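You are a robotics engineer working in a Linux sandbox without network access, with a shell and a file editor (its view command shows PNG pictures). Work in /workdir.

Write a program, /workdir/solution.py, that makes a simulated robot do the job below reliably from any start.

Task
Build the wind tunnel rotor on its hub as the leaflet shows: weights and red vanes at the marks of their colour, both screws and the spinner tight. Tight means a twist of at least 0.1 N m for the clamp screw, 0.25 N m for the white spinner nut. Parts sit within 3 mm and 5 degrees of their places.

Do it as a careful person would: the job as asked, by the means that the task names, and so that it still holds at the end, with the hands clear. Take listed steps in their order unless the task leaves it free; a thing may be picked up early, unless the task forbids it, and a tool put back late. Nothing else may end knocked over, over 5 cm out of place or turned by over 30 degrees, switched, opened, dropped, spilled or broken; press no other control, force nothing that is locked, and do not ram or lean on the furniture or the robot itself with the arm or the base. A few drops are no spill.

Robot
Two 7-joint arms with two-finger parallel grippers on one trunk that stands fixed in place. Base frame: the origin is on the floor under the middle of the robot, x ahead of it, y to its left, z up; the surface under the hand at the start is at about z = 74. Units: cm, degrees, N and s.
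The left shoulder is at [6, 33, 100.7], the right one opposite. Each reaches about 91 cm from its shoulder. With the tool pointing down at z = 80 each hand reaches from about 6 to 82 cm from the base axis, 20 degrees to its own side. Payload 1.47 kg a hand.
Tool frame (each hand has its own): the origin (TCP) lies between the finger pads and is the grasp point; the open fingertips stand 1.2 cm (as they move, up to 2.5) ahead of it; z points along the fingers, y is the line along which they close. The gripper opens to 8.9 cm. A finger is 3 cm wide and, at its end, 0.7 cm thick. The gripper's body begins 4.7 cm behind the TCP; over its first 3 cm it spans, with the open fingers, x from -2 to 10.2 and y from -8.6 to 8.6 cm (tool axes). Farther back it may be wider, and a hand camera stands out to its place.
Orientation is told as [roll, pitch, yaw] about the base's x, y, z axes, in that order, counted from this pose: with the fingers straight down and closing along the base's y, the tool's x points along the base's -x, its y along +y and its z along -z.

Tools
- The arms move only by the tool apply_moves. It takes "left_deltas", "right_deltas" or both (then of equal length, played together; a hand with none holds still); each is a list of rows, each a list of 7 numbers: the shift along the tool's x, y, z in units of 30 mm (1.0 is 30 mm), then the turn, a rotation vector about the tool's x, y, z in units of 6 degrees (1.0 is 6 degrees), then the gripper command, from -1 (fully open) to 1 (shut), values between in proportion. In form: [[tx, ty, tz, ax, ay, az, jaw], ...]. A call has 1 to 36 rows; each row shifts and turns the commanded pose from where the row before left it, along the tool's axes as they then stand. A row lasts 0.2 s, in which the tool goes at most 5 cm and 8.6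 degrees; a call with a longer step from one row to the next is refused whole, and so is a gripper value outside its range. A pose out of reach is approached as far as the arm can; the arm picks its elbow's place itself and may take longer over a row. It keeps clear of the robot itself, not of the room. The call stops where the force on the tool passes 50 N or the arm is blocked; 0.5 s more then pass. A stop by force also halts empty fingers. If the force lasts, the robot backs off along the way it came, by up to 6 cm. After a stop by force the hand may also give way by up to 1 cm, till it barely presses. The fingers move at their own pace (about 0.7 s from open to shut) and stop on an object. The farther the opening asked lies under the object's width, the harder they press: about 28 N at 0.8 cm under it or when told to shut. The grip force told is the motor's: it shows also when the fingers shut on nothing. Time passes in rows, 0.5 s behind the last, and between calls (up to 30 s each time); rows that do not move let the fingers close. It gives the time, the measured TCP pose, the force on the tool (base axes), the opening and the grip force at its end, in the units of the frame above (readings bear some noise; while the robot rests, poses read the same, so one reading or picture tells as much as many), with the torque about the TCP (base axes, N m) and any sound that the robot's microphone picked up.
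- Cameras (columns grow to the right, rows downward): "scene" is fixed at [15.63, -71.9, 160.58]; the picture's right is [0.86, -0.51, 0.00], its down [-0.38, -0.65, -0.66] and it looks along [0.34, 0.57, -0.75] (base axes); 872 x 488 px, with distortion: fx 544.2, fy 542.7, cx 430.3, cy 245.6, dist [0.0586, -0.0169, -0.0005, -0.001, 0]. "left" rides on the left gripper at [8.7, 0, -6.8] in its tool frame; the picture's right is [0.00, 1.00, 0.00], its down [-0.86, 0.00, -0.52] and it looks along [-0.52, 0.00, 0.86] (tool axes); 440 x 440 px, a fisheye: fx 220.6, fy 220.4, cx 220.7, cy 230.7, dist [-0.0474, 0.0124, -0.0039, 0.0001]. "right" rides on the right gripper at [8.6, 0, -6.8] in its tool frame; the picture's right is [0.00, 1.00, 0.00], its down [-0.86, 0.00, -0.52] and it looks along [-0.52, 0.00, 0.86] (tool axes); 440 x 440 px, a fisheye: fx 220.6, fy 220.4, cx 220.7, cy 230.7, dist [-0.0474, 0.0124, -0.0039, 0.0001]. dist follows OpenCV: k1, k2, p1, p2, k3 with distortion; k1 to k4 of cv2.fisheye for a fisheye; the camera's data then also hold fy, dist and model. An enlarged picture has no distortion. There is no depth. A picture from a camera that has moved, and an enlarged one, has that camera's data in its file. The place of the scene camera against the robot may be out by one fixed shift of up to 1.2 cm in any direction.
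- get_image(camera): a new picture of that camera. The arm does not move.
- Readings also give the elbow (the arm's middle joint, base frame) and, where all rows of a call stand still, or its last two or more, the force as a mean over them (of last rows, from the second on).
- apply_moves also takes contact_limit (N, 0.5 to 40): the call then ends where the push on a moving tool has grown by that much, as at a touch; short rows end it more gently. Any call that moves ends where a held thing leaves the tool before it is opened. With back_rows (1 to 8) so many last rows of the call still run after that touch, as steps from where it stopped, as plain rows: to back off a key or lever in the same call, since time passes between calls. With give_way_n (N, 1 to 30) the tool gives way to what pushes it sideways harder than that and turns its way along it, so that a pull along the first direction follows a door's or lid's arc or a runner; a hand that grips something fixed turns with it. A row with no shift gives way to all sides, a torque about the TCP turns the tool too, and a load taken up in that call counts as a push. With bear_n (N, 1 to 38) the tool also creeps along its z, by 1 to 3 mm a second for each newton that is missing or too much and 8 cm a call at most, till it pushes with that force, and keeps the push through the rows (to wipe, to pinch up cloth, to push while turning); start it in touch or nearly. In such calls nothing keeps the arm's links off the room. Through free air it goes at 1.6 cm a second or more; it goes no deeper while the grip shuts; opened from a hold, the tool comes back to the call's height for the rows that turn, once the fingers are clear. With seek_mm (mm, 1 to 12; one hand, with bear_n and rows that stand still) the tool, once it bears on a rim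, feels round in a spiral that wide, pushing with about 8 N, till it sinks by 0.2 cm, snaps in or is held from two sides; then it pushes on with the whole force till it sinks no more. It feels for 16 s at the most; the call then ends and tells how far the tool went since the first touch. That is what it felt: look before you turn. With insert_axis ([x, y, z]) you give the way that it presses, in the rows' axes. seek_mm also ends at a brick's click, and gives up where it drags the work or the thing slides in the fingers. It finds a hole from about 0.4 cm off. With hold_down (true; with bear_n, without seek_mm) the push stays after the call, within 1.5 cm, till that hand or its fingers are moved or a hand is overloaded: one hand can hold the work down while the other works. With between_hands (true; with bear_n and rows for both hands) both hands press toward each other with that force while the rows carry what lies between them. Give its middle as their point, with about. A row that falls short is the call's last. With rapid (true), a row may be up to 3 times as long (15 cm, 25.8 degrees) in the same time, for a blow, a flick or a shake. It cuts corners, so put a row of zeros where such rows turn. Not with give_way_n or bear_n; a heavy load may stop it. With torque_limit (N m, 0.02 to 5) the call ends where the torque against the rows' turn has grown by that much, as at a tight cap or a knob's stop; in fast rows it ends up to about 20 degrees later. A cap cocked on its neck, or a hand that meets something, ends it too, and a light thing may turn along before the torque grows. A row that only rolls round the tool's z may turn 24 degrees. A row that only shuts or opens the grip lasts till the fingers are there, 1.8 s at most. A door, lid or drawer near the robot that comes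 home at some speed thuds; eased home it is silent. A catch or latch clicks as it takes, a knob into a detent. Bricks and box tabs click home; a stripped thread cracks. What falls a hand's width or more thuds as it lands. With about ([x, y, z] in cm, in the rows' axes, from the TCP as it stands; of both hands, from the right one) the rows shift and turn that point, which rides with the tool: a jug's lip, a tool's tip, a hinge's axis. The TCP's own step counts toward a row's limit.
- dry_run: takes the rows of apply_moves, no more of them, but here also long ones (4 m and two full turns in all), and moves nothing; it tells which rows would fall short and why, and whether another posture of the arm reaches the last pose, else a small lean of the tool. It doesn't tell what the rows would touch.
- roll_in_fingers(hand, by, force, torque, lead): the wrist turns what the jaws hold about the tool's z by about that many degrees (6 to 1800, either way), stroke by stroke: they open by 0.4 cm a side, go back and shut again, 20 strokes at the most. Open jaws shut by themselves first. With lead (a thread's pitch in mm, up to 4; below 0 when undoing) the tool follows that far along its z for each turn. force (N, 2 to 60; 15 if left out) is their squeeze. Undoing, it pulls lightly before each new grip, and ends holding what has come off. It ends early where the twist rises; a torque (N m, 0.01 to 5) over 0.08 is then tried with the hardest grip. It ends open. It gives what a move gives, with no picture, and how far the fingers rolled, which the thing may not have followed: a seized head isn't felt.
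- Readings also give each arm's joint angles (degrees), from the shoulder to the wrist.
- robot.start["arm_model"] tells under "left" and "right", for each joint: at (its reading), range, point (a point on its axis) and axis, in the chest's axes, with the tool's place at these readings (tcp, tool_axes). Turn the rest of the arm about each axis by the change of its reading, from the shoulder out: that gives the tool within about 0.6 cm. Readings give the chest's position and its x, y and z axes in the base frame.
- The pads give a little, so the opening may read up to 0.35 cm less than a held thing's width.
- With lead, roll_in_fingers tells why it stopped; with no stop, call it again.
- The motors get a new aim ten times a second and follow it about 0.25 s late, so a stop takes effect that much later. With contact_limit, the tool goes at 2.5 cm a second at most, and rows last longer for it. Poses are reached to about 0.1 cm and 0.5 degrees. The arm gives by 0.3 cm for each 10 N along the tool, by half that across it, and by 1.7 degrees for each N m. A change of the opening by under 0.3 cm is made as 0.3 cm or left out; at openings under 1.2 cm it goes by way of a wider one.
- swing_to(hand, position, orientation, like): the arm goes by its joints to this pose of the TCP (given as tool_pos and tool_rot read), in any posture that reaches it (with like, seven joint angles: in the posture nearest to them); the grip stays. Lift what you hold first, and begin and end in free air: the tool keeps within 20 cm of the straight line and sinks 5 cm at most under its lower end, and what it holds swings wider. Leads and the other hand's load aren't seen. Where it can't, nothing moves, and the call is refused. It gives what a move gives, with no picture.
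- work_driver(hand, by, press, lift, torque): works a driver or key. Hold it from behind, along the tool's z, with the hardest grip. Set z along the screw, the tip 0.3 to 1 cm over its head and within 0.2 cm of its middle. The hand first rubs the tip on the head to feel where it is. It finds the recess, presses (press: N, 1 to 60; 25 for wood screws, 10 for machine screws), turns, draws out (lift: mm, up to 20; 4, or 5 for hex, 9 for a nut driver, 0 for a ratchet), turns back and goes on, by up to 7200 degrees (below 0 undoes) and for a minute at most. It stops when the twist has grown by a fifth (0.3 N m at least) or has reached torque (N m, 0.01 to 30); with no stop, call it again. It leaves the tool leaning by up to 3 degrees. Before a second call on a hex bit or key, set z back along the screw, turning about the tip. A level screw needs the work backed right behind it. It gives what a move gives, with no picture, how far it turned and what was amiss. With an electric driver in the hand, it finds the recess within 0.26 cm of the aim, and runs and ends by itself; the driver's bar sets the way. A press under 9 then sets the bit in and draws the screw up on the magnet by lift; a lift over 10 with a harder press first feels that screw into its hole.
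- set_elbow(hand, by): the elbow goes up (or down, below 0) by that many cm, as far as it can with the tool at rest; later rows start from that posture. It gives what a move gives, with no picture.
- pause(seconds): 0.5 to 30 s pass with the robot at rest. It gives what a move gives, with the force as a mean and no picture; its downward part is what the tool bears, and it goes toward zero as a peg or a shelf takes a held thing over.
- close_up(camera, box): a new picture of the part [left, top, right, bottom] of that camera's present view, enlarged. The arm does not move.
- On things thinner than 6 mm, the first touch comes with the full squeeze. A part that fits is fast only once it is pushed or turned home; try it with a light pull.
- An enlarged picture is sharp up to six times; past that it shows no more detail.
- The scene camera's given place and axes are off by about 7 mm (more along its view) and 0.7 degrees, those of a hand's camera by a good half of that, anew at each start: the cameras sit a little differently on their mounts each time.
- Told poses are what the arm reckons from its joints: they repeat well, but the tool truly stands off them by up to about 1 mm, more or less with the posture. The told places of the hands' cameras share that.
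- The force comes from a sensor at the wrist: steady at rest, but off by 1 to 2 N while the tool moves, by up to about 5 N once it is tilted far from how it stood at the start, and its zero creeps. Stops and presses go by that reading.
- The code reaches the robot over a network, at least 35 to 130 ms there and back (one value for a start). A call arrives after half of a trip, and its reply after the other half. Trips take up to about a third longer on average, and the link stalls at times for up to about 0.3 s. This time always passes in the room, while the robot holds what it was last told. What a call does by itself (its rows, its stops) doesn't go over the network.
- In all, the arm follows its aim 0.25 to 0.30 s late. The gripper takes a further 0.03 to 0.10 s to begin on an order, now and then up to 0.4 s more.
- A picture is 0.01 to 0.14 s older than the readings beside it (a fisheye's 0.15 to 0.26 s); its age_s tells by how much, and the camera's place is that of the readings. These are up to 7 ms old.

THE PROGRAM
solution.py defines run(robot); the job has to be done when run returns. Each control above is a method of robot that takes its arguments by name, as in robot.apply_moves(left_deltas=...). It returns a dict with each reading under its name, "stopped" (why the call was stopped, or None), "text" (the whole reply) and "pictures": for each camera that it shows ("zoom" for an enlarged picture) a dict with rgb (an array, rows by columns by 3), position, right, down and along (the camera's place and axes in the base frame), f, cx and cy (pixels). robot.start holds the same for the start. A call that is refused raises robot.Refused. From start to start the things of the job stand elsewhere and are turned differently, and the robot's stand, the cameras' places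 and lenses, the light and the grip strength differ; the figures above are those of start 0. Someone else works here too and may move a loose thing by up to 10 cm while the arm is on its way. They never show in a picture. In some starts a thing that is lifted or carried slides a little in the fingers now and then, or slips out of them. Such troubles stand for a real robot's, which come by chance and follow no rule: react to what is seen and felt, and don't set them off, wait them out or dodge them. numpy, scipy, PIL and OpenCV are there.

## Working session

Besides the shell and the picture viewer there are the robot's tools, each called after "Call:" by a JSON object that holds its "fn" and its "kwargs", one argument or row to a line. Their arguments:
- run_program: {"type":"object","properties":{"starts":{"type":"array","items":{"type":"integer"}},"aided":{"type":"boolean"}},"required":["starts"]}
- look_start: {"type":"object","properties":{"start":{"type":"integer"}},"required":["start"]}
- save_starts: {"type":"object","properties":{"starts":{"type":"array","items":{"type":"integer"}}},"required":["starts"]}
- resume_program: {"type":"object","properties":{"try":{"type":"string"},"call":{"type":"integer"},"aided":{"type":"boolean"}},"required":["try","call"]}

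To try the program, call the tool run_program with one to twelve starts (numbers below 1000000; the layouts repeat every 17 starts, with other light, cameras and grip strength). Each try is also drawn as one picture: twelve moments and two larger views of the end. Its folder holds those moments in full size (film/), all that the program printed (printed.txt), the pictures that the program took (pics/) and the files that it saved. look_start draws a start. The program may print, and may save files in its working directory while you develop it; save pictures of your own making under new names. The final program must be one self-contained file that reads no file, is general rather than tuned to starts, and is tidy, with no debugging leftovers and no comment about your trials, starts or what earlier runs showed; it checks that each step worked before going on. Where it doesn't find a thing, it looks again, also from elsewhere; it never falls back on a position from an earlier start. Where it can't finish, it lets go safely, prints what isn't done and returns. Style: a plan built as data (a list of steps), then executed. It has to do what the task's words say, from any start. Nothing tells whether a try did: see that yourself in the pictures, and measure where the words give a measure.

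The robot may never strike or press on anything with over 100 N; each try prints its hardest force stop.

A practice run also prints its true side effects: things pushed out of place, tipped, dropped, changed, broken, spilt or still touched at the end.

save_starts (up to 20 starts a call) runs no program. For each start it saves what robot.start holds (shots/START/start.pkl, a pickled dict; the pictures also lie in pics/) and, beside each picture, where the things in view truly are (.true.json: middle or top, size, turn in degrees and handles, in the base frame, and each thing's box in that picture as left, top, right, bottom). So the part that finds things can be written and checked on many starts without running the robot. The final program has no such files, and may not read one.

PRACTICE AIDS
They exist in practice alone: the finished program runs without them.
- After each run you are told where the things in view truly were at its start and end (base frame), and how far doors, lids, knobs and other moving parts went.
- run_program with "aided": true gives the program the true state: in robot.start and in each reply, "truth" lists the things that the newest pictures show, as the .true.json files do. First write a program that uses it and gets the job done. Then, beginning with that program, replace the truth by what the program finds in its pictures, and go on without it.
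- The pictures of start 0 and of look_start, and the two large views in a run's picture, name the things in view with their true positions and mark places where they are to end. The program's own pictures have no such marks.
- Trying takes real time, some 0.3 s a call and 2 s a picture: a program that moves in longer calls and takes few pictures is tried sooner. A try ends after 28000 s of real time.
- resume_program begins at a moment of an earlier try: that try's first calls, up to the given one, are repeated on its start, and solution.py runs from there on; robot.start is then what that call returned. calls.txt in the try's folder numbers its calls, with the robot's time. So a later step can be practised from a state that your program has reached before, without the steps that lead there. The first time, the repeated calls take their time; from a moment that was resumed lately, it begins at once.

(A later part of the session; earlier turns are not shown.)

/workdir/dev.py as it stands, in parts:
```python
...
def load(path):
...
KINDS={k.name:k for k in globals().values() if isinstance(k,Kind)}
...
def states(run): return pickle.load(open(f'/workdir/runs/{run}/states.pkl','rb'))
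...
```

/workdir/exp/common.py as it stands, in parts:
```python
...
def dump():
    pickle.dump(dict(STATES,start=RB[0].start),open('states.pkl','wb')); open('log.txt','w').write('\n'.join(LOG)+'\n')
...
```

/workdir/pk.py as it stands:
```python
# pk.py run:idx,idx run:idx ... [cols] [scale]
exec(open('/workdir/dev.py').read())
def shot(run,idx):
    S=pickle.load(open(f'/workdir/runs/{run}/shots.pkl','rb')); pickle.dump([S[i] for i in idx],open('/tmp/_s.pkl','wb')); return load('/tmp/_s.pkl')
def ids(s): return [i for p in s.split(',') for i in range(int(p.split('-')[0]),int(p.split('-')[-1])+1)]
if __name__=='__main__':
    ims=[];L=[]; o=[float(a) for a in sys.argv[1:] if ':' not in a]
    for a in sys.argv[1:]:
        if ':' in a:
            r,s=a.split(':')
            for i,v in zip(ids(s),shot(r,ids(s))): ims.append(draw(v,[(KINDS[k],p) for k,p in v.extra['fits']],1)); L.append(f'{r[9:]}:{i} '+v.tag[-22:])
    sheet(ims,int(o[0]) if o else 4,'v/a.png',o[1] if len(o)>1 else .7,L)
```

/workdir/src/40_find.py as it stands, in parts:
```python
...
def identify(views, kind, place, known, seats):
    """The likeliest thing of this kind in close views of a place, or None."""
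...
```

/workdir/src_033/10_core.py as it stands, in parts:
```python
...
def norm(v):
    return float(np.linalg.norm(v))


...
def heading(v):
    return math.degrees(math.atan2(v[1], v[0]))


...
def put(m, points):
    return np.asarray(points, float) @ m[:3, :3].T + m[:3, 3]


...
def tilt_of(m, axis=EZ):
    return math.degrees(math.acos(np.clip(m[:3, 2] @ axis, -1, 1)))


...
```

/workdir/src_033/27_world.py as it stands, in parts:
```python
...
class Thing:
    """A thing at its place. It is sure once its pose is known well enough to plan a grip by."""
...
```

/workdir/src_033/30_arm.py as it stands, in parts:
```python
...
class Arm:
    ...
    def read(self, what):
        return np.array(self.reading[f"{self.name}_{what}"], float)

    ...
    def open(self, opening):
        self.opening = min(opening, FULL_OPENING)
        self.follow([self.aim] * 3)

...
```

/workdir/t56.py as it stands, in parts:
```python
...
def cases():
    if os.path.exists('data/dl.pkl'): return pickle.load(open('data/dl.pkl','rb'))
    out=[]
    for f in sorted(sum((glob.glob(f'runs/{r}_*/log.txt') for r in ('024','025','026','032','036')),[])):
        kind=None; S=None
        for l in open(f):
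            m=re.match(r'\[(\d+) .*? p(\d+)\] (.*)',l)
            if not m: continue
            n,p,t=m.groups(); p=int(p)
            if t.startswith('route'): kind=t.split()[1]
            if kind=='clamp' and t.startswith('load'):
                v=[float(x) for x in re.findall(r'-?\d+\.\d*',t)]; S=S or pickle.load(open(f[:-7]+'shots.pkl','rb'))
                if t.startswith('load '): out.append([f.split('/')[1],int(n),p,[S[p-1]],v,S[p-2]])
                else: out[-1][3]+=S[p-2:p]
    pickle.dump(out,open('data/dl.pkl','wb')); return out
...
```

View /workdir/v/a.png

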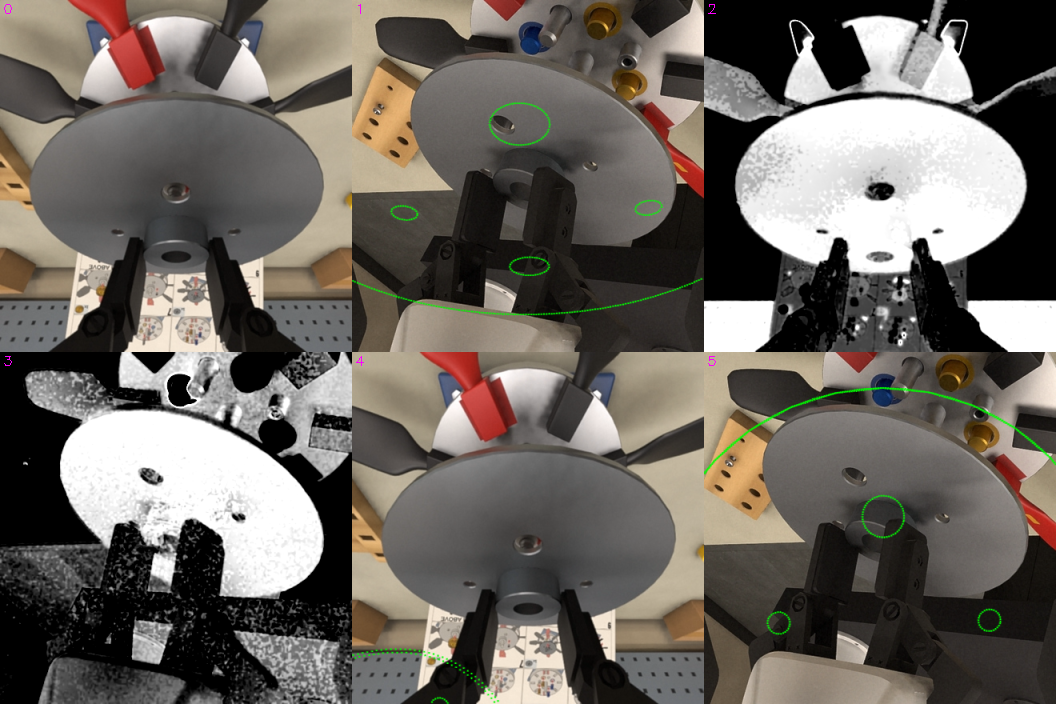

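```bash
cd /workdir && cat > t58.py <<'E'
# examinations replayed: t58.py kind-prefix [out.pkl]
exec(open('pk.py').read().split("if __name")[0])
import re,os
def trace(*a): pass
def cases():
    if os.path.exists('data/ex.pkl'): return pickle.load(open('data/ex.pkl','rb'))
    out=[]
    for f in sorted(sum((glob.glob(f'runs/{r}_*/log.txt') for r in ('025','026','032','036')),[])):
        S=None; run=f.split('/')[1]; ST=states(run); ST.pop('start')
        for l in open(f):
            m=re.match(r'\[(\d+) .*? p(\d+)\] examined ([a-z ]+) \[(.*)',l)
            if not m: continue
            n,p,k,t=m.groups(); p=int(p); v=[float(x) for x in re.findall(r'-?\d+\.\d*',t)]; S=S or pickle.load(open(f[:-7]+'shots.pkl','rb'))
            s=[x for x in S[p-3:p] if 'examine' in x['tag'] and int(n)-x['call']<14]
            if len(s)<2: continue
            T=[(a,b) for a,b,*_ in ST[max(c for c in ST if c<=int(n))]['things']]
            T=[(a,b) for a,b in T if not(a==k and norm(put(b,KINDS[a].middle)-v[:3])<3)]
            out.append((run,p,k,np.array(v[:3]),s,T))
    pickle.dump(out,open('data/ex.pkl','wb')); return out
np.set_printoptions(precision=2)
def replay(prefix):
    R={}
    for run,p,k,place,s,T in cases():
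        if not k.startswith(tuple(prefix.split(','))): continue
        f='/tmp/_e%d.pkl'%os.getpid(); pickle.dump(s,open(f,'wb')); b=identify(load(f),KINDS[k],place,[Thing(KINDS[a],w) for a,w in T],[])
        R[run,p,k]=b and (b.middle,tilt_of(b.where),b.quality,heading(b.where[:3,0]))
    return R
if __name__=='__main__':
    if len(sys.argv)>3: exec(sys.argv[3])
    pickle.dump(replay(sys.argv[1]),open(sys.argv[2],'wb'))
E
cat > t59.py <<'E'
import pickle,sys,numpy as np
np.set_printoptions(precision=2,suppress=True)
A,B=(pickle.load(open(f,'rb')) for f in sys.argv[1:3]); f=lambda r:r and f'{r[0]} {r[1]:.0f} q{r[2]:.2f}'
for k in A:
    a,b=A[k],B[k]
    if len(sys.argv)>3 or bool(a)!=bool(b) or a and max(a[2],b[2])>.3 and (np.abs(a[0]-b[0]).max()>.08 or abs(a[2]-b[2])>.1): print(*k,f(a),'->',f(b))
print(len(A),[np.percentile([r[2] for r in R.values() if r],[10,25,50,75]) for R in (A,B)])
E
export OMP_NUM_THREADS=1 OPENBLAS_NUM_THREADS=1; time python3 t58.py clamp /tmp/c0.pkl; python3 t58.py screw,dowel,blue,brass,yellow,green,spinner /tmp/s0.pkl & python3 t58.py clamp /tmp/c1.pkl "CLAMP.features=[(DISC,'any'),(DISC_HOLES,'any')]"; wait; python3 t59.py /tmp/c0.pkl /tmp/c1.pkl
```

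```text
Still running in the background as job /tmp/bash_jobs.1000/4015d84ff569 (pid 32342).
real	6m26.941s
user	6m29.872s
sys	0m5.477s
```

```bash
cd /workdir && python3 - <<'E'
import cv2,numpy as np
ims=[cv2.imread(f'v/m_{n}.png') for n in ('9_11','13_11','2_12','2_13','13_13')]; print(ims[0].shape)
ims.append(ims[0]*0)
cv2.imwrite('v/a.png',np.vstack([np.hstack(ims[:3]),np.hstack(ims[3:])]))
E
grep -A5 FAIL o1.txt | grep -v " ok " | cut -c1-150; cat top.py; cat t11.py | head -30
```

```text
(340, 560, 3)
9:11 FAIL fit black vane 6 78s calls 455 rows 4641 swings 8 aside 0 forearm 5.0 high [ 6. 11.] 
    black vane 6: there is no way to bring the black vane to its place x10
    black vane 1: no clear way -0.58 x1
--
13:11 FAIL fit black vane 6 84s calls 451 rows 3907 swings 11 aside 0 forearm 5.0 high [ 5. 13.] 
    black vane 6: there is no way to bring the black vane to its place x10
--
2:12 FAIL tighten screw 1 278s calls 558 rows 6012 swings 10 aside 2 forearm 5.0 high [ 6. 12.] 
    ten screw 1: there is no way to bring the driver to its place x10
--
2:13 FAIL tighten screw 2 236s calls 590 rows 6400 swings 17 aside 3 forearm 1.5 high [ 6. 12.] 
    ten screw 2: there is no way to bring the driver to its place x10
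    the driver back: HIT short [ 70.536 -54.835 103.381] x1
    ten screw 1: HIT short [ 58.959 -12.681  99.763] x1
--
13:13 FAIL fit black vane 6 39s calls 260 rows 2916 swings 11 aside 1 forearm 1.2 high [ 6. 12.] 
    brass weight 1: no clear way -0.06 x1 
    black vane 6: no clear way -2.06 x1 
    black vane 6: there is no clear way for the left arm x5 
    black vane 6: no clear way -2.02 x1 
    black vane 6: no clear way -2.25 x1
# top.py RUN [call] : top view of the model
exec(open('/workdir/dev.py').read())
def top(w,sc=7,low=(20,-65),high=(100,50),extra=()):
    im=np.full((int((high[0]-low[0])*sc),int((high[1]-low[1])*sc),3),225,np.uint8)
    C=dict(red=(220,40,40),black=(30,30,30),blue=(40,80,220),yellow=(220,190,20),green=(30,160,60),wood=(200,150,90),orange=(255,120,0),metal=(120,0,120))
    P=[(p[:,2].max(),p,C.get(t.kind.colour,(160,160,170))) for t in [*w.things,*extra] for p in t.pieces]
    for _,p,c in sorted(P,key=lambda x:x[0]):
        px=np.c_[high[1]-p[:,1],high[0]-p[:,0]]*sc; h=np.int32(px[hull_of(px)]); cv2.fillConvexPoly(im,h,c); cv2.polylines(im,[h],True,(255,255,255),1)
    return im
if __name__=='__main__':
    ims=[]
    for a in sys.argv[1:]:
        r,_,n=a.partition('@'); ims.append(top(workplace(r,int(n) if n else None),6,high=(100,20)))
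    sheet(ims,3,'v/a.png',1,sys.argv[1:])
exec(open('dev.py').read())
def seats():
    S={BLUE_WEIGHT:[pose(p-1.6*EZ) for p in HUB_RINGS[:2]],BRASS_WEIGHT:[pose(p-1.6*EZ) for p in HUB_RINGS[2:]],DOWEL:[pose(ray(a,3.6)-1.6*EZ) for a in (-22.5,157.5)],
    RED_VANE:[turn(z=a)@shift(x=6.8) for a in (0,180)],BLACK_VANE:[turn(z=a)@shift(x=6.8) for a in (45,90,135,225,270,315)],CLAMP:[turn(z=67.5)@shift(z=1.4)],
    CLAMP_SCREW:[pose(ray(a,3.6)+1.22*EZ) for a in (67.5,247.5)],DRIVER:[pose(ray(67.5,3.6)+2.75*EZ)],YELLOW:[shift(z=3.5)],GREEN:[shift(z=5.3)],NUT:[shift(z=6.6)]}
    return S
def cell(n):
    w=Job(Fake(n)); w.things=world_of(n); w.things[0].fitted=True
    for a in w.arms: w.hub=a.hub=w.things[0].where
    import os
    D={1:(85,-52,25),8:(48,-73,80),12:(47,-76,88),6:(60,-53,15),13:(70,-47,45)}
    for t in w.things:
        if n in D and t.kind in (DRIVER,STAND_KIND): t.where=pose((*D[n][:2],74))@turn(z=D[n][2])@(IN_STAND if t.kind is DRIVER else np.eye(4))
    f=f'data/b{n}.pkl'
    if not os.path.exists(f):
        S=Survey(survey_of(n),*AREA).find_bench(); pickle.dump((S.low,S.bare,S.bench),open(f,'wb'))
    w.survey=Survey.__new__(Survey); w.survey.low,w.survey.bare,w.survey.bench=pickle.load(open(f,'rb'))
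    return w
def desc(r):
    s=r[0][0]; t=tilt_of(s.where@s.grip.tool,-EZ)
    return s.arm.name[0].upper()+'>'*(len(r)-1)+('%.0f'%(s.cost+r[-1][1].cost))+('t%.0f'%t if t>3 else '')+('w%.1f'%s.grip.width+str(r[0][1].where[:3,3].round().astype(int).tolist()).replace(' ','') if len(r)>1 else '')
if __name__=='__main__':
  for n in map(int,sys.argv[1:]):
    w=cell(n); out=[]; T=time.time()
    for k,ss in seats().items():
        out.append(k.name[:3]+k.name.split()[-1][0]+':')
        for seat in ss:
            ts=sorted(w.loose(k),key=lambda t:norm(t.middle-w.things[0].middle))
            if not ts: out.append('none'); continue
            t=ts[0]; t0=time.time(); r=w.route(t,w.hub@seat)
```

View /workdir/v/a.png

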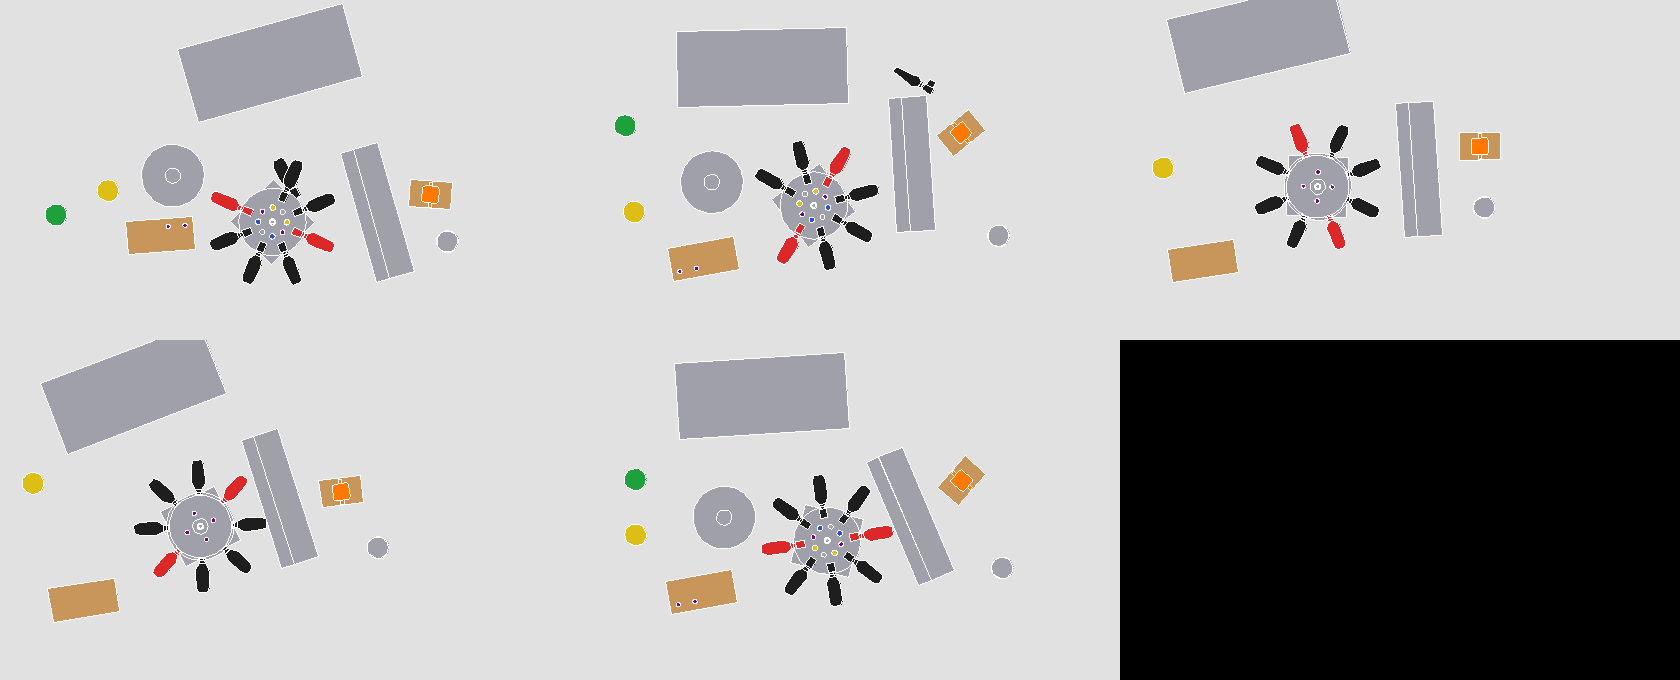

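```bash
cd /workdir; ls; wc -l src/*; cat /tmp/bash_jobs.1000/4015d84ff569/stdout | tail -40; cat /tmp/bash_jobs.1000/4015d84ff569/rc
```

```text
__pycache__
an.py
ba0.pkl
ba0.py
base0.py
build.sh
data
dev.py
e1.py
ed.py
exp
final.py
final_033.py
fitshape.py
fv.py
lg.sh
meas.py
meas2.py
mk.sh
mm.sh
mock.py
mont.py
mos2.py
mosaic.py
o1.txt
o2.txt
pics
pk.py
runs
sh.py
shots
solution.py
src
src_020
src_021
src_024
src_025
src_026
src_032
src_033
src_old
start0
t1.py
t10.py
t11.py
t12.py
t13.py
t14.py
t15.py
t16.py
t17.py
t2.py
t20.py
t21.py
t22.py
t23.py
t24.py
t25.py
t26.py
t27.py
t28.py
t29.py
t3.py
t30.py
t31.py
t32.py
t33.py
t34.py
t35.py
t36.py
t37.py
t38.py
t39.py
t4.py
t40.py
t41.py
t42.py
t43.py
t44.py
t45.py
t46.py
t47.py
t48.py
t49.py
t5.py
t50.py
t51.py
t52.py
t53.py
t54.py
t55.py
t56.py
t57.py
t58.py
t59.py
t6.py
t7.py
t7.sh
t8.py
t9.py
top.py
v
zp.py
   230 src/10_core.py
   269 src/20_fit.py
    94 src/25_models.py
   133 src/27_world.py
    67 src/28_kinds.py
   251 src/30_arm.py
   290 src/40_find.py
   129 src/45_grips.py
   308 src/50_cell.py
   186 src/55_routes.py
   258 src/60_handling.py
   274 src/70_job.py
  2489 totalcat: /tmp/bash_jobs.1000/4015d84ff569/rc: No such file or directory
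```

```bash
cd /workdir; cat src/10_core* src/20_fit* src/25_models*
```

```text
import contextlib
import functools
import itertools
import math
from collections import Counter, namedtuple
from dataclasses import dataclass, replace

import cv2
import numpy as np
from scipy import ndimage
from scipy.spatial import ConvexHull
from scipy.spatial.transform import Rotation

# ---------------------------------------------------------------- geometry
# Lengths are in cm, angles in degrees. A pose is a 4 x 4 matrix.

DOWN = np.diag([-1.0, 1.0, -1.0])      # the tool's axes at orientation [0, 0, 0]
EX, EY, EZ = np.eye(3)


def unit(v):
    v = np.asarray(v, float)
    return v / max(np.linalg.norm(v), 1e-12)


def norm(v):
    return float(np.linalg.norm(v))


def wrap(angle, period=360.0):
    return (angle + period / 2) % period - period / 2


def heading(v):
    return math.degrees(math.atan2(v[1], v[0]))


def ray(angle, length=1.0):
    a = math.radians(angle)
    return np.array([math.cos(a) * length, math.sin(a) * length, 0.0])


def rotm(rotvec):
    """The matrix of a rotation vector given in degrees."""
    return cv2.Rodrigues(np.radians(np.asarray(rotvec, float)))[0]


def rotv(matrix):
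    return Rotation.from_matrix(matrix[:3, :3]).as_rotvec(degrees=True)


def pose(p=(0, 0, 0), r=None):
    m = np.eye(4)
    m[:3, 3] = p
    if r is not None:
        m[:3, :3] = r
    return m


def shift(x=0.0, y=0.0, z=0.0):
    return pose((x, y, z))


def turn(x=0.0, y=0.0, z=0.0):
    return pose(r=rotm((x, y, z)))


def inv(m):
    return pose(-m[:3, :3].T @ m[:3, 3], m[:3, :3].T)


def put(m, points):
    return np.asarray(points, float) @ m[:3, :3].T + m[:3, 3]


def moved(m, step):
    return pose(m[:3, 3] + step, m[:3, :3])


def at_height(m, z):
    return pose((m[0, 3], m[1, 3], z), m[:3, :3])


def upright(p, yaw):
    """The tool pointing straight down; its camera stands on the side yaw + 180."""
    return pose(p, rotm((0, 0, yaw)) @ DOWN)


def tilt_of(m, axis=EZ):
    return math.degrees(math.acos(np.clip(m[:3, 2] @ axis, -1, 1)))


def align(a, b):
    """The smallest rotation that takes direction a to direction b."""
    a, b = unit(a), unit(b)
    axis = np.cross(a, b)
    return rotm(unit(axis) * math.degrees(math.atan2(norm(axis), a @ b)))


def gap(a, b):
    """Distance and angle between two poses."""
    return norm(a[:3, 3] - b[:3, 3]), norm(rotv(a[:3, :3].T @ b[:3, :3]))


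def between(a, b, share):
    return pose(a[:3, 3] * (1 - share) + b[:3, 3] * share, a[:3, :3] @ rotm(rotv(inv(a) @ b) * share))


class Trouble(Exception):
    """A step did not work out."""


class Lost(Trouble):
    """A thing is not where it was taken to be."""


# -------------------------------------------------------------- kinematics

class Chain:
    """An arm's joints, for judging reach and for choosing which way to turn the wrist."""

    def __init__(self, model, chest):
        self.at = np.array(model["at"], float)
        self.limits = np.array(model["range"], float)
        self.points = put(chest, model["point"])
        self.axes = np.array([unit(chest[:3, :3] @ a) for a in model["axis"]])
        axes = Rotation.from_matrix(np.array(model["tool_axes"]).T).as_matrix()
        self.tool = chest @ pose(model["tcp"], axes)
        self.shoulder = self.points[0]
        self.sense = self.axes[0][2]

    def forward(self, q):
        """The tool's pose, and a point and the axis of each joint."""
        r, t = np.eye(3), np.zeros(3)
        points, axes = np.empty((7, 3)), np.empty((7, 3))
        for i in range(7):
            points[i], axes[i] = r @ self.points[i] + t, r @ self.axes[i]
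            r = rotm(axes[i] * (q[i] - self.at[i])) @ r
            t = points[i] - r @ self.points[i]
        return pose(t, r) @ self.tool, points, axes

    def may_reach(self, goal):
        return norm(put(goal, (0, 0, -20)) - self.shoulder) < 74

    def toward(self, q, goal, wish=np.zeros(7), free=True):
        """Joint angles that bring the tool nearer to the goal, and how far it was from there.

        The free joints turn as little as can be, but for that part of the wish that leaves the tool at rest.
        """
        now, points, axes = self.forward(q)
        error = np.r_[(goal[:3, 3] - now[:3, 3]) / 30, np.radians(rotv(goal[:3, :3] @ now[:3, :3].T))]
        jac = np.vstack([np.cross(axes, now[:3, 3] - points).T / 30, axes.T]) * free
        change = wish + jac.T @ np.linalg.solve(jac @ jac.T + 2e-4 * np.eye(6), np.degrees(error) - jac @ wish)
        q = q + change * min(1.0, 25 / max(np.abs(change).max(), 1e-9))
        q[3] = np.clip(q[3], 26.0, 172.0)      # the elbow, between stretched and folded
        return q, norm(error)

    def track(self, q, path):
        """The joint angles at each pose of a path on which the arm sets out with these."""
        for where in path:
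            for _ in range(4):
                wanted, _ = self.toward(q, where)
                q = np.clip(wanted, *self.limits.T)
                q, error = self.toward(q, where, free=q == wanted)
                if error < 0.02:
                    break
            yield q

    def solve(self, goal, margin=6.0):
        """Joint angles for this pose with the elbow up, or None if it is out of easy reach."""
        if not self.may_reach(goal):
            return None
        q = np.array([self.sense * heading(put(goal, (0, 0, -20)) - self.shoulder), 10, 0, 95, 0, 70, 0], float)
        now, _, axes = self.forward(q)
        q[6] = heading(now[:3, :3].T @ align(goal[:3, 2], now[:3, 2]) @ goal[:3, 0]) * np.sign(axes[6] @ now[:3, 2])
        for step in range(39):
            q, error = self.toward(q, goal, q * (0, 0, -0.5, 0, -0.075, 0, 0) * (step < 11))
            if step > 11 and error < 1e-3:
                q[6] = wrap(q[6])
                inside = (q[:6] > self.limits[:6, 0] + margin) & (q[:6] < self.limits[:6, 1] - margin)
                return q if inside.all() and q[3] < 168 else None
        return None

    def forearm(self, q):
        """The forearm's pose: its origin is in the wrist, z points to the elbow, and the wrist bends about y."""
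        _, points, axes = self.forward(q)
        back = -self.sense * axes[4]
        return pose(points[5], np.column_stack([np.cross(axes[5], back), axes[5], back]))


# ----------------------------------------------------------------- cameras

class View:
    """An enlarged picture with the place and the lens of its camera."""

    def __init__(self, picture, fix=None):
        self.rgb = picture["rgb"]
        axes = np.column_stack([picture["right"], picture["down"], picture["along"]])
        self.told = pose(picture["position"], Rotation.from_matrix(axes).as_matrix())
        self.f = np.array([picture["f"], picture.get("fy", picture["f"])], float)
        self.centre = np.array([picture["cx"], picture["cy"]], float)
        self.size = np.array(self.rgb.shape[1::-1])
        self.balance = np.ones(3, np.float32)
        self.fingers = []
        self.correct(np.eye(4) if fix is None else fix)

    def correct(self, fix):
        self.pose = self.told @ fix
        self.eye = self.pose[:3, 3]

    def project(self, points, camera=None):
        camera = self.pose if camera is None else camera
        c = (np.asarray(points, float) - camera[:3, 3]) @ camera[:3, :3]
        return c[..., :2] / np.maximum(c[..., 2:], 0.3) * self.f + self.centre

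    def rays(self, pixels):
        xy = (np.asarray(pixels, float) - self.centre) / self.f
        c = np.concatenate([xy, np.ones_like(xy[..., :1])], -1) @ self.pose[:3, :3].T
        return c / np.linalg.norm(c, axis=-1, keepdims=True)

    def at_height(self, pixels, z):
        d = self.rays(pixels)
        return self.eye + d * (z - self.eye[2]) / np.minimum(d[..., 2:], -1e-3)

    def scale(self, point):
        """Pixels per cm at a point."""
        return self.f[0] / max((point - self.eye) @ self.pose[:3, 2], 2.0)

    def shows(self, pixels, border=0):
        return ((pixels >= border) & (pixels <= self.size - 1 - border)).all(-1)


# ------------------------------------------------------------------ shapes
# A shape is a list of convex pieces, each given by its corners.

def box(x0, x1, y0, y1, z0, z1):
    return np.array(list(itertools.product((x0, x1), (y0, y1), (z0, z1))), float)


def soft_box(x0, x1, y0, y1, z0, z1, edge):
    """A box with rounded edges."""
    ball = np.array([unit(v) for v in itertools.product((-1, 0, 1), repeat=3) if any(v)])
    core = box(x0 + edge, x1 - edge, y0 + edge, y1 - edge, z0 + edge, z1 - edge)
    outward = np.sign(core - core.mean(0))
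    return np.vstack([c + edge * ball[(ball * s >= 0).all(1)] for c, s in zip(core, outward)])


def lathe(*profile, sides=32):
    """A body of revolution about z, from (radius, z) pairs."""
    circle = np.array([ray(360 * k / sides) for k in range(sides)])
    return np.vstack([circle * r + z * EZ for r, z in profile])


def hull_of(pixels):
    return cv2.convexHull(pixels.astype(np.float32), returnPoints=False)[:, 0]


def depth_inside(polygon, pixels):
    """How far each pixel lies inside a convex polygon; below 0 outside."""
    edges = np.roll(polygon, -1, 0) - polygon
    out = np.c_[edges[:, 1], -edges[:, 0]] / np.maximum(np.linalg.norm(edges, axis=1), 1e-9)[:, None]
    return ((polygon * out).sum(1) - pixels @ out.T).min(1)


def silhouette(view, pieces, scale=1.0):
    """The mask of these pieces (in the base frame) in a view."""
    mask = np.zeros(np.round(view.size[::-1] * scale).astype(int), np.uint8)
    for piece in pieces:
        pixels = np.clip((view.project(piece) + 0.5) * scale - 0.5, -4000, 4000)
        cv2.fillConvexPoly(mask, np.round(pixels[hull_of(pixels)] * 16).astype(np.int32), 1, shift=4)
    return mask


def placed(where, shape):
    return [put(where, piece) for piece in shape]


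def outline(view, shape, where, spacing):
    """Points on a shape's outline (in its own frame) and their outward normals in the picture."""
    polygons, points, normals, owner = [], [], [], []
    for i, piece in enumerate(shape):
        pixels = view.project(put(where, piece))
        ring = hull_of(pixels)
        polygons.append(pixels[ring])
        ring = np.r_[ring, ring[0]]
        edges = np.diff(pixels[ring], axis=0)
        lengths = np.maximum(np.linalg.norm(edges, axis=1), 1e-9)
        way = np.r_[0, np.cumsum(lengths)]
        at = np.arange(spacing / 2, way[-1], max(spacing, way[-1] / 600))
        k = np.searchsorted(way, at) - 1
        share = ((at - way[k]) / lengths[k])[:, None]
        points.append(piece[ring[k]] * (1 - share) + piece[ring[k + 1]] * share)
        normals.append(np.c_[edges[k, 1], -edges[k, 0]] / lengths[k, None])
        owner.append(np.full(len(k), i))
    points, normals, owner = np.vstack(points), np.vstack(normals), np.concatenate(owner)
    beside = view.project(put(where, points)) + 1.5 * normals
    free = np.ones(len(points), bool)
    for i, polygon in enumerate(polygons):
        if len(shape) > 1 and len(polygon) > 2:
            free &= (owner == i) | (depth_inside(polygon, beside) < 0)
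    return points[free], normals[free]


def sample(image, pixels):
    pixels = np.asarray(pixels, np.float32)
    grid = pixels if pixels.ndim == 3 else pixels[None]
    values = cv2.remap(image, grid[..., 0], grid[..., 1], cv2.INTER_LINEAR,
                       borderMode=cv2.BORDER_REPLICATE)
    return values if pixels.ndim == 3 else values[0]


# ----------------------------------------------------------------- colours

def ramp(x, low, high):
    return np.clip((x - low) / (high - low), 0, 1)


def white_balance(views):
    """The gains that make the bench grey in these views of one camera."""
    colours = []
    for view in views:
        small = cv2.resize(view.rgb, (110, 110), interpolation=cv2.INTER_AREA).astype(np.float32)
        grey = small.mean(-1)
        even = cv2.morphologyEx(grey, cv2.MORPH_GRADIENT, np.ones((5, 5))) < 0.1 * grey + 1
        colours.append(np.median(small[even & (grey > 0.65 * np.percentile(grey[even], 90))], 0))
    return np.median([c[1] / c for c in colours], 0).astype(np.float32)


# How much a pixel is of each colour, from its redness r and blueness b (logarithms of
# their ratio to green) and from its lightness against the bench's.
COLOURS = {
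    "red": lambda r, b, light: ramp(r, 0.2, 0.75) * ramp(b + 0.3 * r, -0.12, 0.0),
    "orange": lambda r, b, light: ramp(r, 0.3, 0.52) * ramp(b + 0.3 * r, 0.0, -0.1),
    "green": lambda r, b, light: ramp(r, -0.1, -0.42) * ramp(b, 0.05, -0.05),
    "blue": lambda r, b, light: ramp(b - r, 0.3, 0.95),
    "yellow": lambda r, b, light: ramp(b + 1.7 * np.abs(r), -0.02, -0.2) * ramp(light, 0.1, 0.2),
    "wood": lambda r, b, light: (ramp(r - b, 0.1, 0.32) * ramp(r, 0.5, 0.38)
                                 * ramp(b + 1.7 * r, -0.2, -0.05) * ramp(b + 0.3 * r, 0.0, -0.05)),
    "steel": lambda r, b, light: ramp(b - r / 2, 0.025, 0.14) * ramp(b - r, 0.5, 0.35),
    "white": lambda r, b, light: ramp(b - r / 2, 0.02, 0.06) * ramp(b - r, 0.4, 0.3) * ramp(light, 0.45, 0.65),
    "black": lambda r, b, light: (ramp(light - 1.5 * np.clip(b, 0, 0.12), 0.65, 0.25)
                                  * ramp(r - b, 0.3, 0.05) * ramp(b - r, 0.5, 0.3)),
    "vivid": lambda r, b, light: ramp(np.abs(r - b + 0.15), 0.1, 0.9),
    "not bench": lambda r, b, light: 1 - ramp(np.hypot(r, b), 0.11, 0.06) * ramp(light, 0.42, 0.6),
}


@functools.lru_cache(maxsize=3)
def tints(view):
    """A view's balanced picture, with the redness, blueness and lightness of each pixel."""
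    rgb = cv2.GaussianBlur(view.rgb.astype(np.float32), (0, 0), 0.8) * view.balance
    r, g, b = cv2.split(cv2.log(rgb + 12))
    r, b, light = r - g, b - g, sum(cv2.split(rgb)) / 3
    bench = light[(r * r + b * b < 0.04 ** 2) & (light > 70) & (light < 240)]
    level = np.percentile(bench[::7], 60) if len(bench) > 3000 else 170.0
    return rgb, r, b, light / float(level)


@functools.lru_cache(maxsize=48)
def channel(view, name):
    """An image in which things of this colour are high.

    "any" keeps all three colours. "metal" is what glints or is darker than its surroundings.
    "glare" is where a small spot is so bright that it has lost its yellow.
    "clutter" is neither bench nor wood. "print" is where thin dark lines lie close together on a light ground.
    """
    rgb, r, b, light = tints(view)

    def closed(image, cm, operation=cv2.MORPH_CLOSE):
        side = 2 * max(2, int(cm / 2 * view.scale(view.at_height(view.size / 2, BENCH)))) + 1
        return cv2.morphologyEx(image, operation, np.ones((side, side)))
    if name == "any":
        return rgb / 200
    if name == "metal":
        white = COLOURS["white"](r, b, light)
        glint = white - closed(closed(white, 2.5), 2.5, cv2.MORPH_OPEN)
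        return np.maximum(ramp(light / (closed(light, 2) + 0.01), 0.85, 0.6), glint)
    if name == "glare":
        bright = ramp(light / (closed(closed(light, 2.5), 2.5, cv2.MORPH_OPEN) + 0.01), 1.05, 1.12)
        return closed(bright * ramp(b + 1.7 * np.abs(r), -0.2, -0.12), 0.3, cv2.MORPH_DILATE)
    if name == "clutter":
        return COLOURS["not bench"](r, b, light) * (1 - COLOURS["wood"](r, b, light))
    if name == "print":
        ground = closed(light, 0.5)
        lines = ramp(light / (ground + 0.01), 0.94, 0.88) * ramp(ground, 0.45, 0.6) * ramp(np.hypot(r, b), 0.16, 0.1)
        return closed(closed(lines, 5), 5, cv2.MORPH_OPEN)
    return COLOURS[name](r, b, light).astype(np.float32)


# ---------------------------------------------------------- fitting shapes

def edge_strength(view, colour, pixels, normals, offsets):
    """How sharply the colour falls off along each normal, at each offset."""
    profile = sample(channel(view, colour), pixels[:, None] + normals[:, None] * offsets[None, :, None])
    slope = -ndimage.gaussian_filter1d(profile, 1.6, axis=1, order=1) * 8
    return np.linalg.norm(slope, axis=2) if slope.ndim == 3 else slope


def visible_outline(view, shape, where, fingers, hide):
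    spacing = float(np.clip(0.12 * view.scale(where[:3, 3]), 3, 6))
    points, normals = outline(view, shape, where, spacing)
    pixels = view.project(put(where, points))
    keep = view.shows(pixels, 3)
    if keep.any():
        keep &= sample(fingers, pixels) == 0
        for thing in hide:
            keep &= ~thing.hides(put(where, points), view.eye)
    return points[keep], pixels[keep], normals[keep]


def best_shift(view, traces, reach):
    """The shift in the picture, within reach pixels, at which these outlines meet most edges."""
    step = max(1.0, reach / 22)
    line = np.arange(-reach, reach + step / 2, step)
    shifts = np.stack(np.meshgrid(line, line), -1).reshape(-1, 2)
    total = np.zeros(len(shifts))
    thin = max(1, sum(len(t[2]) for t in traces) // 150)
    for colour, _, pixels, normals in traces:
        image = cv2.GaussianBlur(channel(view, colour), (0, 0), step * 0.6)
        at = pixels[::thin, None] + shifts[None]
        across = normals[::thin, None] * (1 + step * 0.7)
        fall = sample(image, at - across) - sample(image, at + across)
        fall = np.linalg.norm(fall, axis=2) if fall.ndim == 3 else fall
        total += np.tanh(np.maximum(fall, 0) / 0.2).sum(0)
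    return shifts[np.argmax(total * (1 - 0.1 * (shifts ** 2).sum(1) / reach ** 2))]


def find_edges(view, colour, pixels, normals, reach):
    """The nearest clear edge along each normal, and whether there is one."""
    offsets = np.arange(-reach - 3, reach + 3.1, 0.5)
    strength = edge_strength(view, colour, pixels, normals, offsets)
    before, here, after = strength[:, 4:-6], strength[:, 5:-5], strength[:, 6:-4]
    offsets = offsets[5:-5]
    merit = np.where((here >= before) & (here >= after), np.sqrt(np.maximum(here, 0)), 0)
    k = np.argmax(merit * np.exp(-0.6 * (offsets / reach) ** 2), 1)
    i = np.arange(len(k))
    bend = np.minimum(before[i, k] - 2 * here[i, k] + after[i, k], -1e-6)
    offset = offsets[k] + 0.25 * np.clip((before[i, k] - after[i, k]) / bend, -1, 1)
    return pixels + normals * offset[:, None], merit[i, k] ** 2 > 0.055


def fit(views, features, guess, freedom, reach=0.3, search=0.0, hide=(), axes=None, arm=None):
    """Moves a model till its outlines lie on the edges in the views.

    features: (shape, colour) pairs. freedom: how far the guess may be off along and about
    the axes (the base's unless given). hide: things that may stand in the way.
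    With arm, the mount of its camera is corrected as well.
    Returns the pose and the share of the outline that was found.
    """
    axes = np.eye(3) if axes is None else axes
    spread = np.r_[freedom, (0.5, 0.5, 0.7, 0.5, 0.5, 0.5) if arm else np.zeros(6)]
    free = np.flatnonzero(spread)
    x = np.zeros(12)
    if arm:
        x[6:] = np.r_[arm.fix[:3, 3], rotv(arm.fix)]
    masks = [cv2.dilate(silhouette(v, v.fingers), np.ones((7, 7), np.uint8)) for v in views]

    def unpack(x):
        where = pose(guess[:3, 3] + axes @ x[:3], rotm(axes @ x[3:6]) @ guess[:3, :3])
        return where, pose(x[6:9], rotm(x[9:]))

    def misses(x, matches):
        where, fix = unpack(x)
        return np.concatenate([
            ((v.project(put(where, points), v.told @ fix if arm else None) - edges) * normals).sum(1) / scale
            for v, scale, points, edges, normals in matches])

    stages = ([search] if search else []) + [reach, reach * 0.7, reach * 0.45, reach * 0.3, 0.06]
    for stage, span in enumerate(stages):
        where, matches, count = unpack(x)[0], [], 0
        for view, mask in zip(views, masks):
            scale = view.scale(where[:3, 3])
            traces = [(colour, *visible_outline(view, shape, where, mask, hide)) for shape, colour in features]
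            traces = [t for t in traces if len(t[1])]
            searching = search and stage == 0 and traces
            offset = best_shift(view, traces, span * scale) if searching else None
            for colour, points, pixels, normals in traces:
                count += len(points)
                if searching:
                    matches.append((view, scale, points, pixels + offset, normals))
                else:
                    edges, ok = find_edges(view, colour, pixels, normals, max(span * scale, 2.0))
                    matches.append((view, scale, points[ok], edges[ok], normals[ok]))
        if sum(len(m[2]) for m in matches) < 6:
            return guess, 0.0
        noise = np.concatenate([np.full(len(m[2]), max(span / 4, 0.025, 0.6 / m[1])) for m in matches])
        for _ in range(3):
            miss = misses(x, matches)
            jac = np.array([(misses(x + 1e-3 * np.eye(12)[k], matches) - miss) / 1e-3 for k in free])
            weight = 0.2 / (noise ** 2 + miss ** 2)
            prior = 1 / spread[free] ** 2
            if len(free):
                x[free] -= np.linalg.solve((jac * weight) @ jac.T + np.diag(prior),
                                           jac @ (weight * miss) + prior * x[free])
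        if arm:
            arm.fix = unpack(x)[1]
            for view in views:
                view.correct(arm.fix)
    return unpack(x)[0], float((np.abs(misses(x, matches)) < 2.4 * noise).sum() / count)


# ------------------------------------------------------------------ models

BENCH = 74.0
FULL_OPENING = 8.87


def tip_of(opening):
    """How far the fingertips stand ahead of the TCP."""
    return math.sqrt(5.47 ** 2 - (opening / 2 - 0.85) ** 2) - 2.93


def finger_pieces(opening):
    """Both fingers with their links, in the tool's frame."""
    t, y = tip_of(opening), opening / 2
    one = [box(-1.55, 1.55, y, y + 0.7, t - 4.0, t),
           box(-0.8, 0.8, y, y + 1.35, t - 4.6, t - 0.9),
           np.vstack([box(-1.45, 1.45, y + 0.3, y + 1.7, t - 4.1, t - 4.1),
                      box(-1.45, 1.45, 0.75 * y + 0.3, y + 2.0, -4.7, -4.7),
                      box(-0.8, 0.8, y + 2, 5.35 + 0.74 * y, -4.7 - 0.55 * y, -3.5 - 0.7 * y)])]
    return one + [piece * (1, -1, 1) for piece in one]


PALM = box(-2.3, 2.4, -5.1, 5.1, -8, -4.7)
HAND_BODY = [np.vstack([box(-2.3, 2.3, -5.1, 5.1, -4.7, -4.7), box(-3.8, 3.8, -4.8, 4.8, -15, -15)]),
             box(-5.8, -3.0, -2.2, 2.2, -12, -8),
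             np.vstack([box(7.3, 11, -1.3, 1.3, -9.9, -6.4), box(3, 4, -0.6, 0.6, -13, -11.5)]),
             lathe((4.6, -15), (5.0, -29), sides=8)]
FOREARM_SHAPE = [np.vstack([put(turn(x=90), lathe((4.5, -8.2), (4.5, 8.2), sides=12)), lathe((5.3, 17), sides=12)]),
                 lathe((5.3, 17), (8, 38), sides=12)]

HUB_HEIGHT = 6.6
BOLT_CIRCLE, SOCKET_CIRCLE, SWEEP = 3.6, 6.8, 16.6
SHAFT_TOP, POST_HEIGHT = 7.9, 1.4
SHAFT = [lathe((0.77, 0), (0.77, 6.35), (0.5, 6.55)), lathe((0.5, 6.5), (0.5, SHAFT_TOP))]
POST = lathe((0.62, 0), (0.62, POST_HEIGHT), sides=12)
HUB_BODY = lathe((8.4, -2.4), (8.4, 0), sides=48)
HUB_RINGS = [ray(22.5 + 90 * k, BOLT_CIRCLE) for k in range(4)]
PIN_HOLES = [ray(angle, BOLT_CIRCLE) for angle in (-22.5, 157.5)]
POSTS = [ray(angle, BOLT_CIRCLE) for angle in (67.5, 247.5)]
SOCKETS = [turn(z=45 * k) @ shift(x=SOCKET_CIRCLE) for k in range(8)]
RED_MARKS = [box(s * 5.51, s * 8.1, u * 0.757, u * 1.542, 0, 0) for s in (1, -1) for u in (1, -1)]
HUB_MARKS = [([lathe((1.234, 0)) + p for p in HUB_RINGS], "vivid"), (RED_MARKS, "red")]

BLADE_AXIS = shift(z=0.7)


def blade_pieces():
    stations = ((1.2, 0.5, 0.45), (1.78, 0.62, 0.42), (2.47, 0.9, 0.33), (3.8, 1.91, 0.3),
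                (4.84, 1.92, 0.3), (8.36, 1.64, 0.17), (9.29, 1.39, 0.13), (9.81, 0.92, 0.08))
    a = np.radians(np.arange(0, 360, 22.5))
    cuts = [put(shift(x, 0, 0.7) @ turn(x=blade_twist(x)), np.c_[0 * a, c * np.cos(a), t * np.sin(a)])
            for x, c, t in stations]
    return [np.vstack(cuts[:2]), np.vstack(cuts[1:3]), np.vstack(cuts[2:])]


def blade_twist(x):
    return 38.3 - 2.76 * (x - 1.3)


# A vane's origin is under the middle of its root block; x runs to the tip.
BLOCK = soft_box(-1.2, 1.2, -0.9, 0.9, 0, 1.38, 0.07)
TENON = np.vstack([box(-0.9, 0.9, -0.5, 0.5, -1.66, 0), box(-0.75, 0.75, -0.35, 0.35, -1.81, 0)])
BLADE = blade_pieces()
VANE = [BLOCK, TENON, *BLADE]

# Round parts have their origin in the middle of their foot.
WEIGHT = [lathe((0.6, 0), (0.7, 0.1), (0.7, 2.7), (0.6, 2.8))]
PIN = [lathe((0.45, 0), (0.6, 0.18), (0.6, 4.22), (0.45, 4.4))]
SHANK, HEAD = 1.0, 0.55
SCREW = [lathe((0.22, 0), (0.29, 0.08), (0.29, SHANK)),
         lathe((0.5, SHANK), (0.54, SHANK + 0.05), (0.54, SHANK + HEAD - 0.15), (0.42, SHANK + HEAD))]
DISC_THICKNESS = 0.32
DISC = [lathe((7.8, 0), (7.8, DISC_THICKNESS), sides=64), lathe((1.9, DISC_THICKNESS), (1.9, 2.0), (1.8, 2.1))]
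YELLOW_RING = [lathe((2.6, 0), (2.7, 0.1), (2.7, 1.7), (2.6, 1.8))]
GREEN_RING = [lathe((2.6, 0), (2.7, 0.1), (2.7, 1.2), (2.6, 1.3))]
SPINNER = [lathe((2.7, 0), (2.7, 1.6)),
           lathe((2.6, 1.6), (2.3, 3.0), (1.8, 4.1), (1.0, 5.1), (0.15, 5.6))]

TRAY_HEIGHT = 1.5
TRAY = [soft_box(-8.4, 8.4, -4.2, 4.2, 0, TRAY_HEIGHT, 0.05)]
RACK_HEIGHT = 2.6
RACK = [soft_box(-1.7, 1.7, -16.8, 16.8, 0, RACK_HEIGHT, 0.05), box(1.7, 8.0, -16.8, 16.8, 0, 0.4)]
RACK_SLOTS = [shift(0, 4.2 * (k - 3.5), RACK_HEIGHT) for k in range(8)]
STAND_HEIGHT = 7.0
STAND = [box(-3.4, 3.4, -5.2, 5.2, 0, STAND_HEIGHT)]

# The driver's origin is the tip of its bit.
DRIVER_BODY = soft_box(-2.1, 2.1, -2.1, 2.1, 11.5, 22.1, 0.6)
BIT_TIP = lathe((0.04, 0), (0.28, 0.75), (0.28, 2.0))
DRIVER_SHAPE = [DRIVER_BODY, BIT_TIP, lathe((0.32, 2.0), (0.32, 8.6), sides=12),
                lathe((0.55, 8.6), (1.45, 9.5), (1.45, 11.4), sides=12), box(-3.15, 3.15, -0.4, 0.4, 10.0, 10.8)]
IN_STAND = shift(z=0.5)
```

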